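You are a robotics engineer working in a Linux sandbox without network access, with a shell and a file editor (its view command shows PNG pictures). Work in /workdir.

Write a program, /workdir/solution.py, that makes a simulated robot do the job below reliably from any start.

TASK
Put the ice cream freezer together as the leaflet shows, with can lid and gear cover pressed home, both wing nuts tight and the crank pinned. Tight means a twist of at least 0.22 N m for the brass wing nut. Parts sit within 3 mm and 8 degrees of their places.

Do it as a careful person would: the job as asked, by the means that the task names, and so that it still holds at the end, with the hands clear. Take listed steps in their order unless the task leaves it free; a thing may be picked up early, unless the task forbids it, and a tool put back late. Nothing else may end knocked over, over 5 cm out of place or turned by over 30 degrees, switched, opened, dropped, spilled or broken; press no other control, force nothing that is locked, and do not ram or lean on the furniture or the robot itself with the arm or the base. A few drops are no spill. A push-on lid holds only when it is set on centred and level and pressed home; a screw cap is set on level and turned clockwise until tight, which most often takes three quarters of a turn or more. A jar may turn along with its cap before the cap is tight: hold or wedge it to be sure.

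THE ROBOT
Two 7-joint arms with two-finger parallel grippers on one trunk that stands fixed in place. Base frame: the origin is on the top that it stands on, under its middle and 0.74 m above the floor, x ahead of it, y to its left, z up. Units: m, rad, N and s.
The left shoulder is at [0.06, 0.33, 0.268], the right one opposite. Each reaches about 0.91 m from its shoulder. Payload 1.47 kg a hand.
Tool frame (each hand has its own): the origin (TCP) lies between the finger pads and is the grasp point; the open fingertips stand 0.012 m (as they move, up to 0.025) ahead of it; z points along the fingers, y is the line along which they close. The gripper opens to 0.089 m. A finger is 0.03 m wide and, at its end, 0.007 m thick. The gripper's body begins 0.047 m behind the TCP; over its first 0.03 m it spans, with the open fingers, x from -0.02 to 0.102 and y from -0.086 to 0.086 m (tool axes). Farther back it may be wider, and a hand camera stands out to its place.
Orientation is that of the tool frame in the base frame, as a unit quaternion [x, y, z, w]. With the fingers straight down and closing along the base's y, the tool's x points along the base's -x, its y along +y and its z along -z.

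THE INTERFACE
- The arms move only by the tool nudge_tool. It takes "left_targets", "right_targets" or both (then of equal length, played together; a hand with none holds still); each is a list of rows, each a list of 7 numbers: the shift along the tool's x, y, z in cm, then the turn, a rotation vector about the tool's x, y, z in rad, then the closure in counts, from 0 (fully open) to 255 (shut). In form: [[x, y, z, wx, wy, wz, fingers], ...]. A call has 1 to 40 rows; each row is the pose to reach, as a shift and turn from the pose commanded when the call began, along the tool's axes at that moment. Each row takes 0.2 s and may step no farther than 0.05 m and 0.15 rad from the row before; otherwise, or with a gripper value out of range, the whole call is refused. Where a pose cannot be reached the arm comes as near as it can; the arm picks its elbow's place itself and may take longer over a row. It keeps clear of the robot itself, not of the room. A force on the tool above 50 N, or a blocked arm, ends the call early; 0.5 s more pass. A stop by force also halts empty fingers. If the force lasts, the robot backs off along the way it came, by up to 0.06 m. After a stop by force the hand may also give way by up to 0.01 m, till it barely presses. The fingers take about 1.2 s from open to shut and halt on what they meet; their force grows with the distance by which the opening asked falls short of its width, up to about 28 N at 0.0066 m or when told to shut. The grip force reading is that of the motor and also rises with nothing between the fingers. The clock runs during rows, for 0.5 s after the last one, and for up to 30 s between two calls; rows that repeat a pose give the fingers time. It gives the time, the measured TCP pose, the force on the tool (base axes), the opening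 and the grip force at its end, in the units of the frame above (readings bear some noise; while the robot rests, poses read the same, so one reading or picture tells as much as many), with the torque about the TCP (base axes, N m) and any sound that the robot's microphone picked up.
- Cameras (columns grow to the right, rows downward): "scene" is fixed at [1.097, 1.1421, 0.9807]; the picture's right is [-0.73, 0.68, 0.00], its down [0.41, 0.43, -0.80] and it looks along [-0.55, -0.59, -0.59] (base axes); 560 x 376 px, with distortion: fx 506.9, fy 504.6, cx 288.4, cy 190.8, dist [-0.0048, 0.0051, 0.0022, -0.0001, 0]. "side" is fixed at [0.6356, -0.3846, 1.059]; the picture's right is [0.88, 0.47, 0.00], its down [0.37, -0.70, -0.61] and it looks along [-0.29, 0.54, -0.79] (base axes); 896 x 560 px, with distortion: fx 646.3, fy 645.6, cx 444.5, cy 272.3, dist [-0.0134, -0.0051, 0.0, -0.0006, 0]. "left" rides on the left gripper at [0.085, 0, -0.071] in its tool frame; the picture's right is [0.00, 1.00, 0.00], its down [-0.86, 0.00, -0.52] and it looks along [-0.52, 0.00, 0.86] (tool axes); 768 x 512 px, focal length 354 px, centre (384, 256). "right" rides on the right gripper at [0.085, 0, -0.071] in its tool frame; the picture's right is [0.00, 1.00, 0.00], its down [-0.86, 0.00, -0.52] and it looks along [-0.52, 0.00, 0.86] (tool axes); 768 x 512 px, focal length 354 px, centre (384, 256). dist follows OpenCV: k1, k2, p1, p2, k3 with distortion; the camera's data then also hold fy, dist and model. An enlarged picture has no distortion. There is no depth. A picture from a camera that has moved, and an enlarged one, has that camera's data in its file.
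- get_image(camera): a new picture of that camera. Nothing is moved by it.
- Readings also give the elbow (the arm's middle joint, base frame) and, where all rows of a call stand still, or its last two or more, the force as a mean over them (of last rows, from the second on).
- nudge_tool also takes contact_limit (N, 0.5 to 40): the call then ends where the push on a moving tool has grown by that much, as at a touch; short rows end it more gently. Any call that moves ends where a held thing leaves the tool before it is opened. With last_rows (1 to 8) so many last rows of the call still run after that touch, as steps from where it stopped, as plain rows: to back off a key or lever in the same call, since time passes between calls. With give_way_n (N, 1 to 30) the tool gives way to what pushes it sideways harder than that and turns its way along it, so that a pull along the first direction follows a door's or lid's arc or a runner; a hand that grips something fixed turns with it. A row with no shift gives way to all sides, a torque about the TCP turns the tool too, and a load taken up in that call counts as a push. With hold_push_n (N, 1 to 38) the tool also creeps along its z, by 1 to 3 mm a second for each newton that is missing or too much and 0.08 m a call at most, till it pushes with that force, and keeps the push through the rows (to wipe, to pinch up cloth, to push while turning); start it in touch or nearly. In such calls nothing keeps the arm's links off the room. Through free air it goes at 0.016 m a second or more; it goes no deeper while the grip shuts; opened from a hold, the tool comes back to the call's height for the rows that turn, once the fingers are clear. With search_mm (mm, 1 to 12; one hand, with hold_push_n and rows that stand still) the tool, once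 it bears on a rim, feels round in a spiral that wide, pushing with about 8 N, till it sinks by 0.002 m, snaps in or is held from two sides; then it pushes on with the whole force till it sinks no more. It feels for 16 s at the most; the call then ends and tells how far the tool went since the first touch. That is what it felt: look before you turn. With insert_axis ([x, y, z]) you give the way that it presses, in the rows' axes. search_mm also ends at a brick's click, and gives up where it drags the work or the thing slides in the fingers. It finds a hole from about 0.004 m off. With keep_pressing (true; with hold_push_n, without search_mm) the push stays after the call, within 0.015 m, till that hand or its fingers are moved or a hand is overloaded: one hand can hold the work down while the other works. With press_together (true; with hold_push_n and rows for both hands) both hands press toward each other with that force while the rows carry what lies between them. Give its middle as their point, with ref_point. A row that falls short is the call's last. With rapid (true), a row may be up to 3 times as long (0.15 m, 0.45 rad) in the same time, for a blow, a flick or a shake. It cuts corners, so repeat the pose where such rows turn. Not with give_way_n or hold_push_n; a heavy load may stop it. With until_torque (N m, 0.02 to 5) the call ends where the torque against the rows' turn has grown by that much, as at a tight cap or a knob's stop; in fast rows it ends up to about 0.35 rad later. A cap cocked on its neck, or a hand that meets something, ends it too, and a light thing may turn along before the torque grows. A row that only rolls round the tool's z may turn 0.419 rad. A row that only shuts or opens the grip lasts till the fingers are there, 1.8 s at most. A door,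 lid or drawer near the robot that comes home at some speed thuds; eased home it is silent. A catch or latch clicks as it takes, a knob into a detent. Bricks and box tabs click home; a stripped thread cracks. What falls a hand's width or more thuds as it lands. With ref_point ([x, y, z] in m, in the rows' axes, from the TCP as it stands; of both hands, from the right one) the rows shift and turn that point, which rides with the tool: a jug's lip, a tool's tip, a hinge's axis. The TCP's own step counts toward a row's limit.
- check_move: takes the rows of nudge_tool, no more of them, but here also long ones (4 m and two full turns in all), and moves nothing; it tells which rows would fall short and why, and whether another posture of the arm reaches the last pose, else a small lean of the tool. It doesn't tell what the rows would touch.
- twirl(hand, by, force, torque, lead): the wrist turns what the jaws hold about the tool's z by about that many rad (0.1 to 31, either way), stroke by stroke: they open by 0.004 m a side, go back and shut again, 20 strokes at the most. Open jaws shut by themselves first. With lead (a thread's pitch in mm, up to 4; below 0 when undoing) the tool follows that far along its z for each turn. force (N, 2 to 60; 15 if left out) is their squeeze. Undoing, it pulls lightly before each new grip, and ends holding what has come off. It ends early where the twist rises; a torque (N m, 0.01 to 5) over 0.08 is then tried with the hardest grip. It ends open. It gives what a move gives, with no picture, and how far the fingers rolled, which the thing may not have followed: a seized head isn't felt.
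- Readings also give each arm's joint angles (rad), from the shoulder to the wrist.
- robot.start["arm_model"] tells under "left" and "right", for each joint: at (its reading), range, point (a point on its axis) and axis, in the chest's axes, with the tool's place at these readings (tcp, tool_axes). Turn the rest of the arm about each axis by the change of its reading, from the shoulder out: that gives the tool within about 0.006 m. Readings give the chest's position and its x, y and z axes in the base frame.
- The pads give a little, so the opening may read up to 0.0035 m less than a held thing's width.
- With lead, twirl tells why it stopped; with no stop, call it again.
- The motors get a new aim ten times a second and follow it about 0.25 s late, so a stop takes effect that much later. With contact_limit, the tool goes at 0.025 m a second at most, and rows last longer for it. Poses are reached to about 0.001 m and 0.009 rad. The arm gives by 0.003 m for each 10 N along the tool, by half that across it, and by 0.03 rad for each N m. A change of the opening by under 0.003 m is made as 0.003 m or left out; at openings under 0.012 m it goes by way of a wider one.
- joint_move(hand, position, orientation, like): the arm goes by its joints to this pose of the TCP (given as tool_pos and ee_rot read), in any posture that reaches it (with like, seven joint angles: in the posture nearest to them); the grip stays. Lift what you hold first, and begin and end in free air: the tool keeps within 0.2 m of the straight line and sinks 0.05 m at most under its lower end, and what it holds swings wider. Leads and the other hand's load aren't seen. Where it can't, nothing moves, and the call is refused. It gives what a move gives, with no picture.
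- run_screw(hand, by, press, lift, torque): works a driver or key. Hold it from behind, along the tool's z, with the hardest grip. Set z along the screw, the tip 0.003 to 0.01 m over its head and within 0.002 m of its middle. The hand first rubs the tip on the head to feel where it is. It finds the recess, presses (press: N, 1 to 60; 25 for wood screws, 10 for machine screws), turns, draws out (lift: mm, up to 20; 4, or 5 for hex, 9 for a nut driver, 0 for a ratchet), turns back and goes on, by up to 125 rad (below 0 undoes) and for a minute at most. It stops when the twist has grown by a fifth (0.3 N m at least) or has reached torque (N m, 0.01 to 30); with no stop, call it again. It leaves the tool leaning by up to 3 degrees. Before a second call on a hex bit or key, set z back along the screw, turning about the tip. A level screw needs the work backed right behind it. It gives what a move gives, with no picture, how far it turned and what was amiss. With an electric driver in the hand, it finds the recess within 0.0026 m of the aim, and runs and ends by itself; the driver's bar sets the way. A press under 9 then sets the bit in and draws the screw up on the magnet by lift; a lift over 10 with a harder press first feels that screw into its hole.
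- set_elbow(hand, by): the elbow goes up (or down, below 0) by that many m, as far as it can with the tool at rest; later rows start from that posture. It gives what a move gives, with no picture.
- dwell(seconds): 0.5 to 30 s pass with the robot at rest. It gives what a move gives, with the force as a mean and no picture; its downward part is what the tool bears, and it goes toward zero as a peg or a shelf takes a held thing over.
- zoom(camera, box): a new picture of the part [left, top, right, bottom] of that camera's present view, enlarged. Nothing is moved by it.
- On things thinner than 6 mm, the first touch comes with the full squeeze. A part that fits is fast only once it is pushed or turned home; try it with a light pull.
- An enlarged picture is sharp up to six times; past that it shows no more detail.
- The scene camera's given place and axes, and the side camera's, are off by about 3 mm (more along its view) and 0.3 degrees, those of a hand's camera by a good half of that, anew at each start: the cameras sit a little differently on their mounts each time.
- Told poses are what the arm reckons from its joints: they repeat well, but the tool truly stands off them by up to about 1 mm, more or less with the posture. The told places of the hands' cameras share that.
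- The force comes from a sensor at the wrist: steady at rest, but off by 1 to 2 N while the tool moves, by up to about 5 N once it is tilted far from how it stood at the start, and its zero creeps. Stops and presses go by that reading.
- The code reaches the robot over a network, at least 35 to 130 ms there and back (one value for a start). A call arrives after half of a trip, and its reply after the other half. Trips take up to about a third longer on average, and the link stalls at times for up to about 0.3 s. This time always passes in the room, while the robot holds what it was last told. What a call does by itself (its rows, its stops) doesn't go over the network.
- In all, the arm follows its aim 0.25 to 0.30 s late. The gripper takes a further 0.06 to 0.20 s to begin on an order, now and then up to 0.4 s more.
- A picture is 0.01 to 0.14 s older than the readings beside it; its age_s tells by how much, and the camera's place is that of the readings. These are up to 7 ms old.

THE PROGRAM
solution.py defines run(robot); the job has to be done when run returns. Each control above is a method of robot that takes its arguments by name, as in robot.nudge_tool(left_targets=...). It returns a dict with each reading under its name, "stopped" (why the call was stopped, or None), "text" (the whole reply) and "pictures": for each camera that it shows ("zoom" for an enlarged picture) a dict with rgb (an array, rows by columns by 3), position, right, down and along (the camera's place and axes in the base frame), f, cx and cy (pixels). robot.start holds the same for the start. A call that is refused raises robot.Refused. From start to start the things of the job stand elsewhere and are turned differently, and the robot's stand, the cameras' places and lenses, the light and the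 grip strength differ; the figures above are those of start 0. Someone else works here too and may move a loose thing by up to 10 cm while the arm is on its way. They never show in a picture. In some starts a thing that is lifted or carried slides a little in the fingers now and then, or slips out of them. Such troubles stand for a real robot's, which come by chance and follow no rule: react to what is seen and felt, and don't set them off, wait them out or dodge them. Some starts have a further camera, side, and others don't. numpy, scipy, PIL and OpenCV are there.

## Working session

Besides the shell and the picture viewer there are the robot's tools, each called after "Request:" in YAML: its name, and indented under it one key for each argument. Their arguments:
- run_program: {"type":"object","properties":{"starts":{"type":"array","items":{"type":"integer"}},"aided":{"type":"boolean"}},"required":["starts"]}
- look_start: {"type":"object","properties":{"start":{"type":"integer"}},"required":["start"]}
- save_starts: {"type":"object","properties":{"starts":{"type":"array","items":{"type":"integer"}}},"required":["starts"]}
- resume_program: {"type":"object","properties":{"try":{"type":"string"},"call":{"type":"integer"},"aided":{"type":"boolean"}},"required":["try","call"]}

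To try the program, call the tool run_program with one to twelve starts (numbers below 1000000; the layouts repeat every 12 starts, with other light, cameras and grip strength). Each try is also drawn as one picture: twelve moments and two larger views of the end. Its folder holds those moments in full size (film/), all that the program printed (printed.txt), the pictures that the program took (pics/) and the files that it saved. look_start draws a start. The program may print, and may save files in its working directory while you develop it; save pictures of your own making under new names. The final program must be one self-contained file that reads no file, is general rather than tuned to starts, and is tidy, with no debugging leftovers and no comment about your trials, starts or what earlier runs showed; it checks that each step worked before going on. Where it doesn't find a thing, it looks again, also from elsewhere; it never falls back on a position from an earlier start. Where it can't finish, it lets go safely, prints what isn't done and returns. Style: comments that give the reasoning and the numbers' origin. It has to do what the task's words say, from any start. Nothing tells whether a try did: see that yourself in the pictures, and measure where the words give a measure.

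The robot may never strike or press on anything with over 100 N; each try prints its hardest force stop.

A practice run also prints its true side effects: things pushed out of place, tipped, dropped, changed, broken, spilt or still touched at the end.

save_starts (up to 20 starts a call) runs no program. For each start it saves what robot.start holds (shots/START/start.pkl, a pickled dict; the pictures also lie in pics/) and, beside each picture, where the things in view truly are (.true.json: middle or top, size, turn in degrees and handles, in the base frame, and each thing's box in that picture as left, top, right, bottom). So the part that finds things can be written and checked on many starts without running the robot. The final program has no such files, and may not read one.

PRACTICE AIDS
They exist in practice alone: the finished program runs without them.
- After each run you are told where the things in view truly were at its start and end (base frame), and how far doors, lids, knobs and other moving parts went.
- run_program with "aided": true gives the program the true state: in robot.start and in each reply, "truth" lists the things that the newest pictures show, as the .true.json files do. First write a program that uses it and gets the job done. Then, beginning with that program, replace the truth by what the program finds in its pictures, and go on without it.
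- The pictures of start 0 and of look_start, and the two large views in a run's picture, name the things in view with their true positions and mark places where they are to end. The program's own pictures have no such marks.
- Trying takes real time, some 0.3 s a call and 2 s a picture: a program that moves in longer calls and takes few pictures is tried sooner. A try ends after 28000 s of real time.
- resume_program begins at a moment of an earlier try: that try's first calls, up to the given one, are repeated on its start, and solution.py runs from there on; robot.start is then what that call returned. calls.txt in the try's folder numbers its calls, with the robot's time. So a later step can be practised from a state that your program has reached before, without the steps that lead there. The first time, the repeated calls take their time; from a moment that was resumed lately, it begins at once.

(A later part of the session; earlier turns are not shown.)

View /workdir/runs/052_start138/film.png

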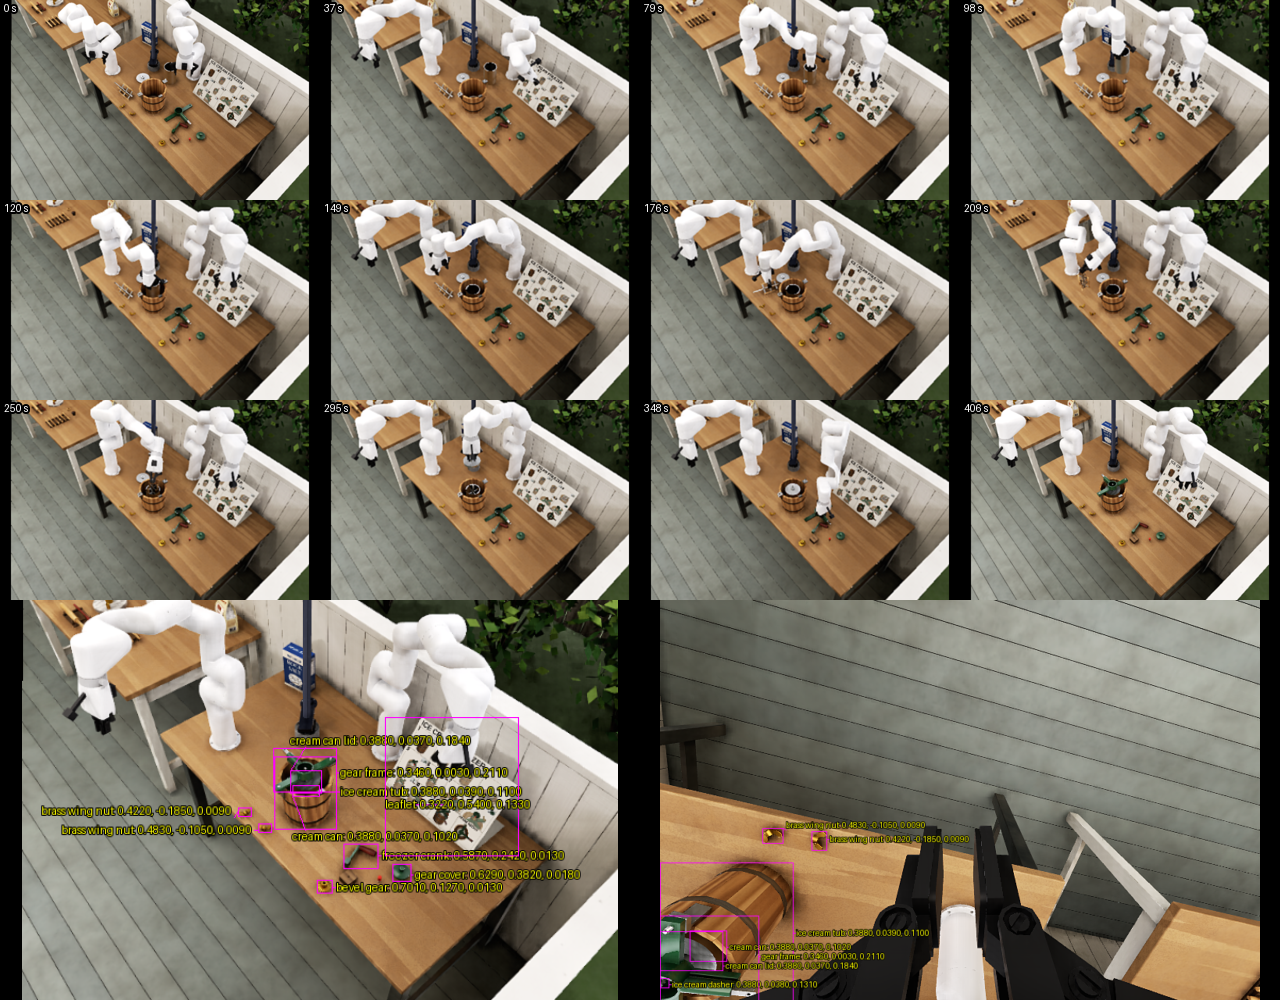

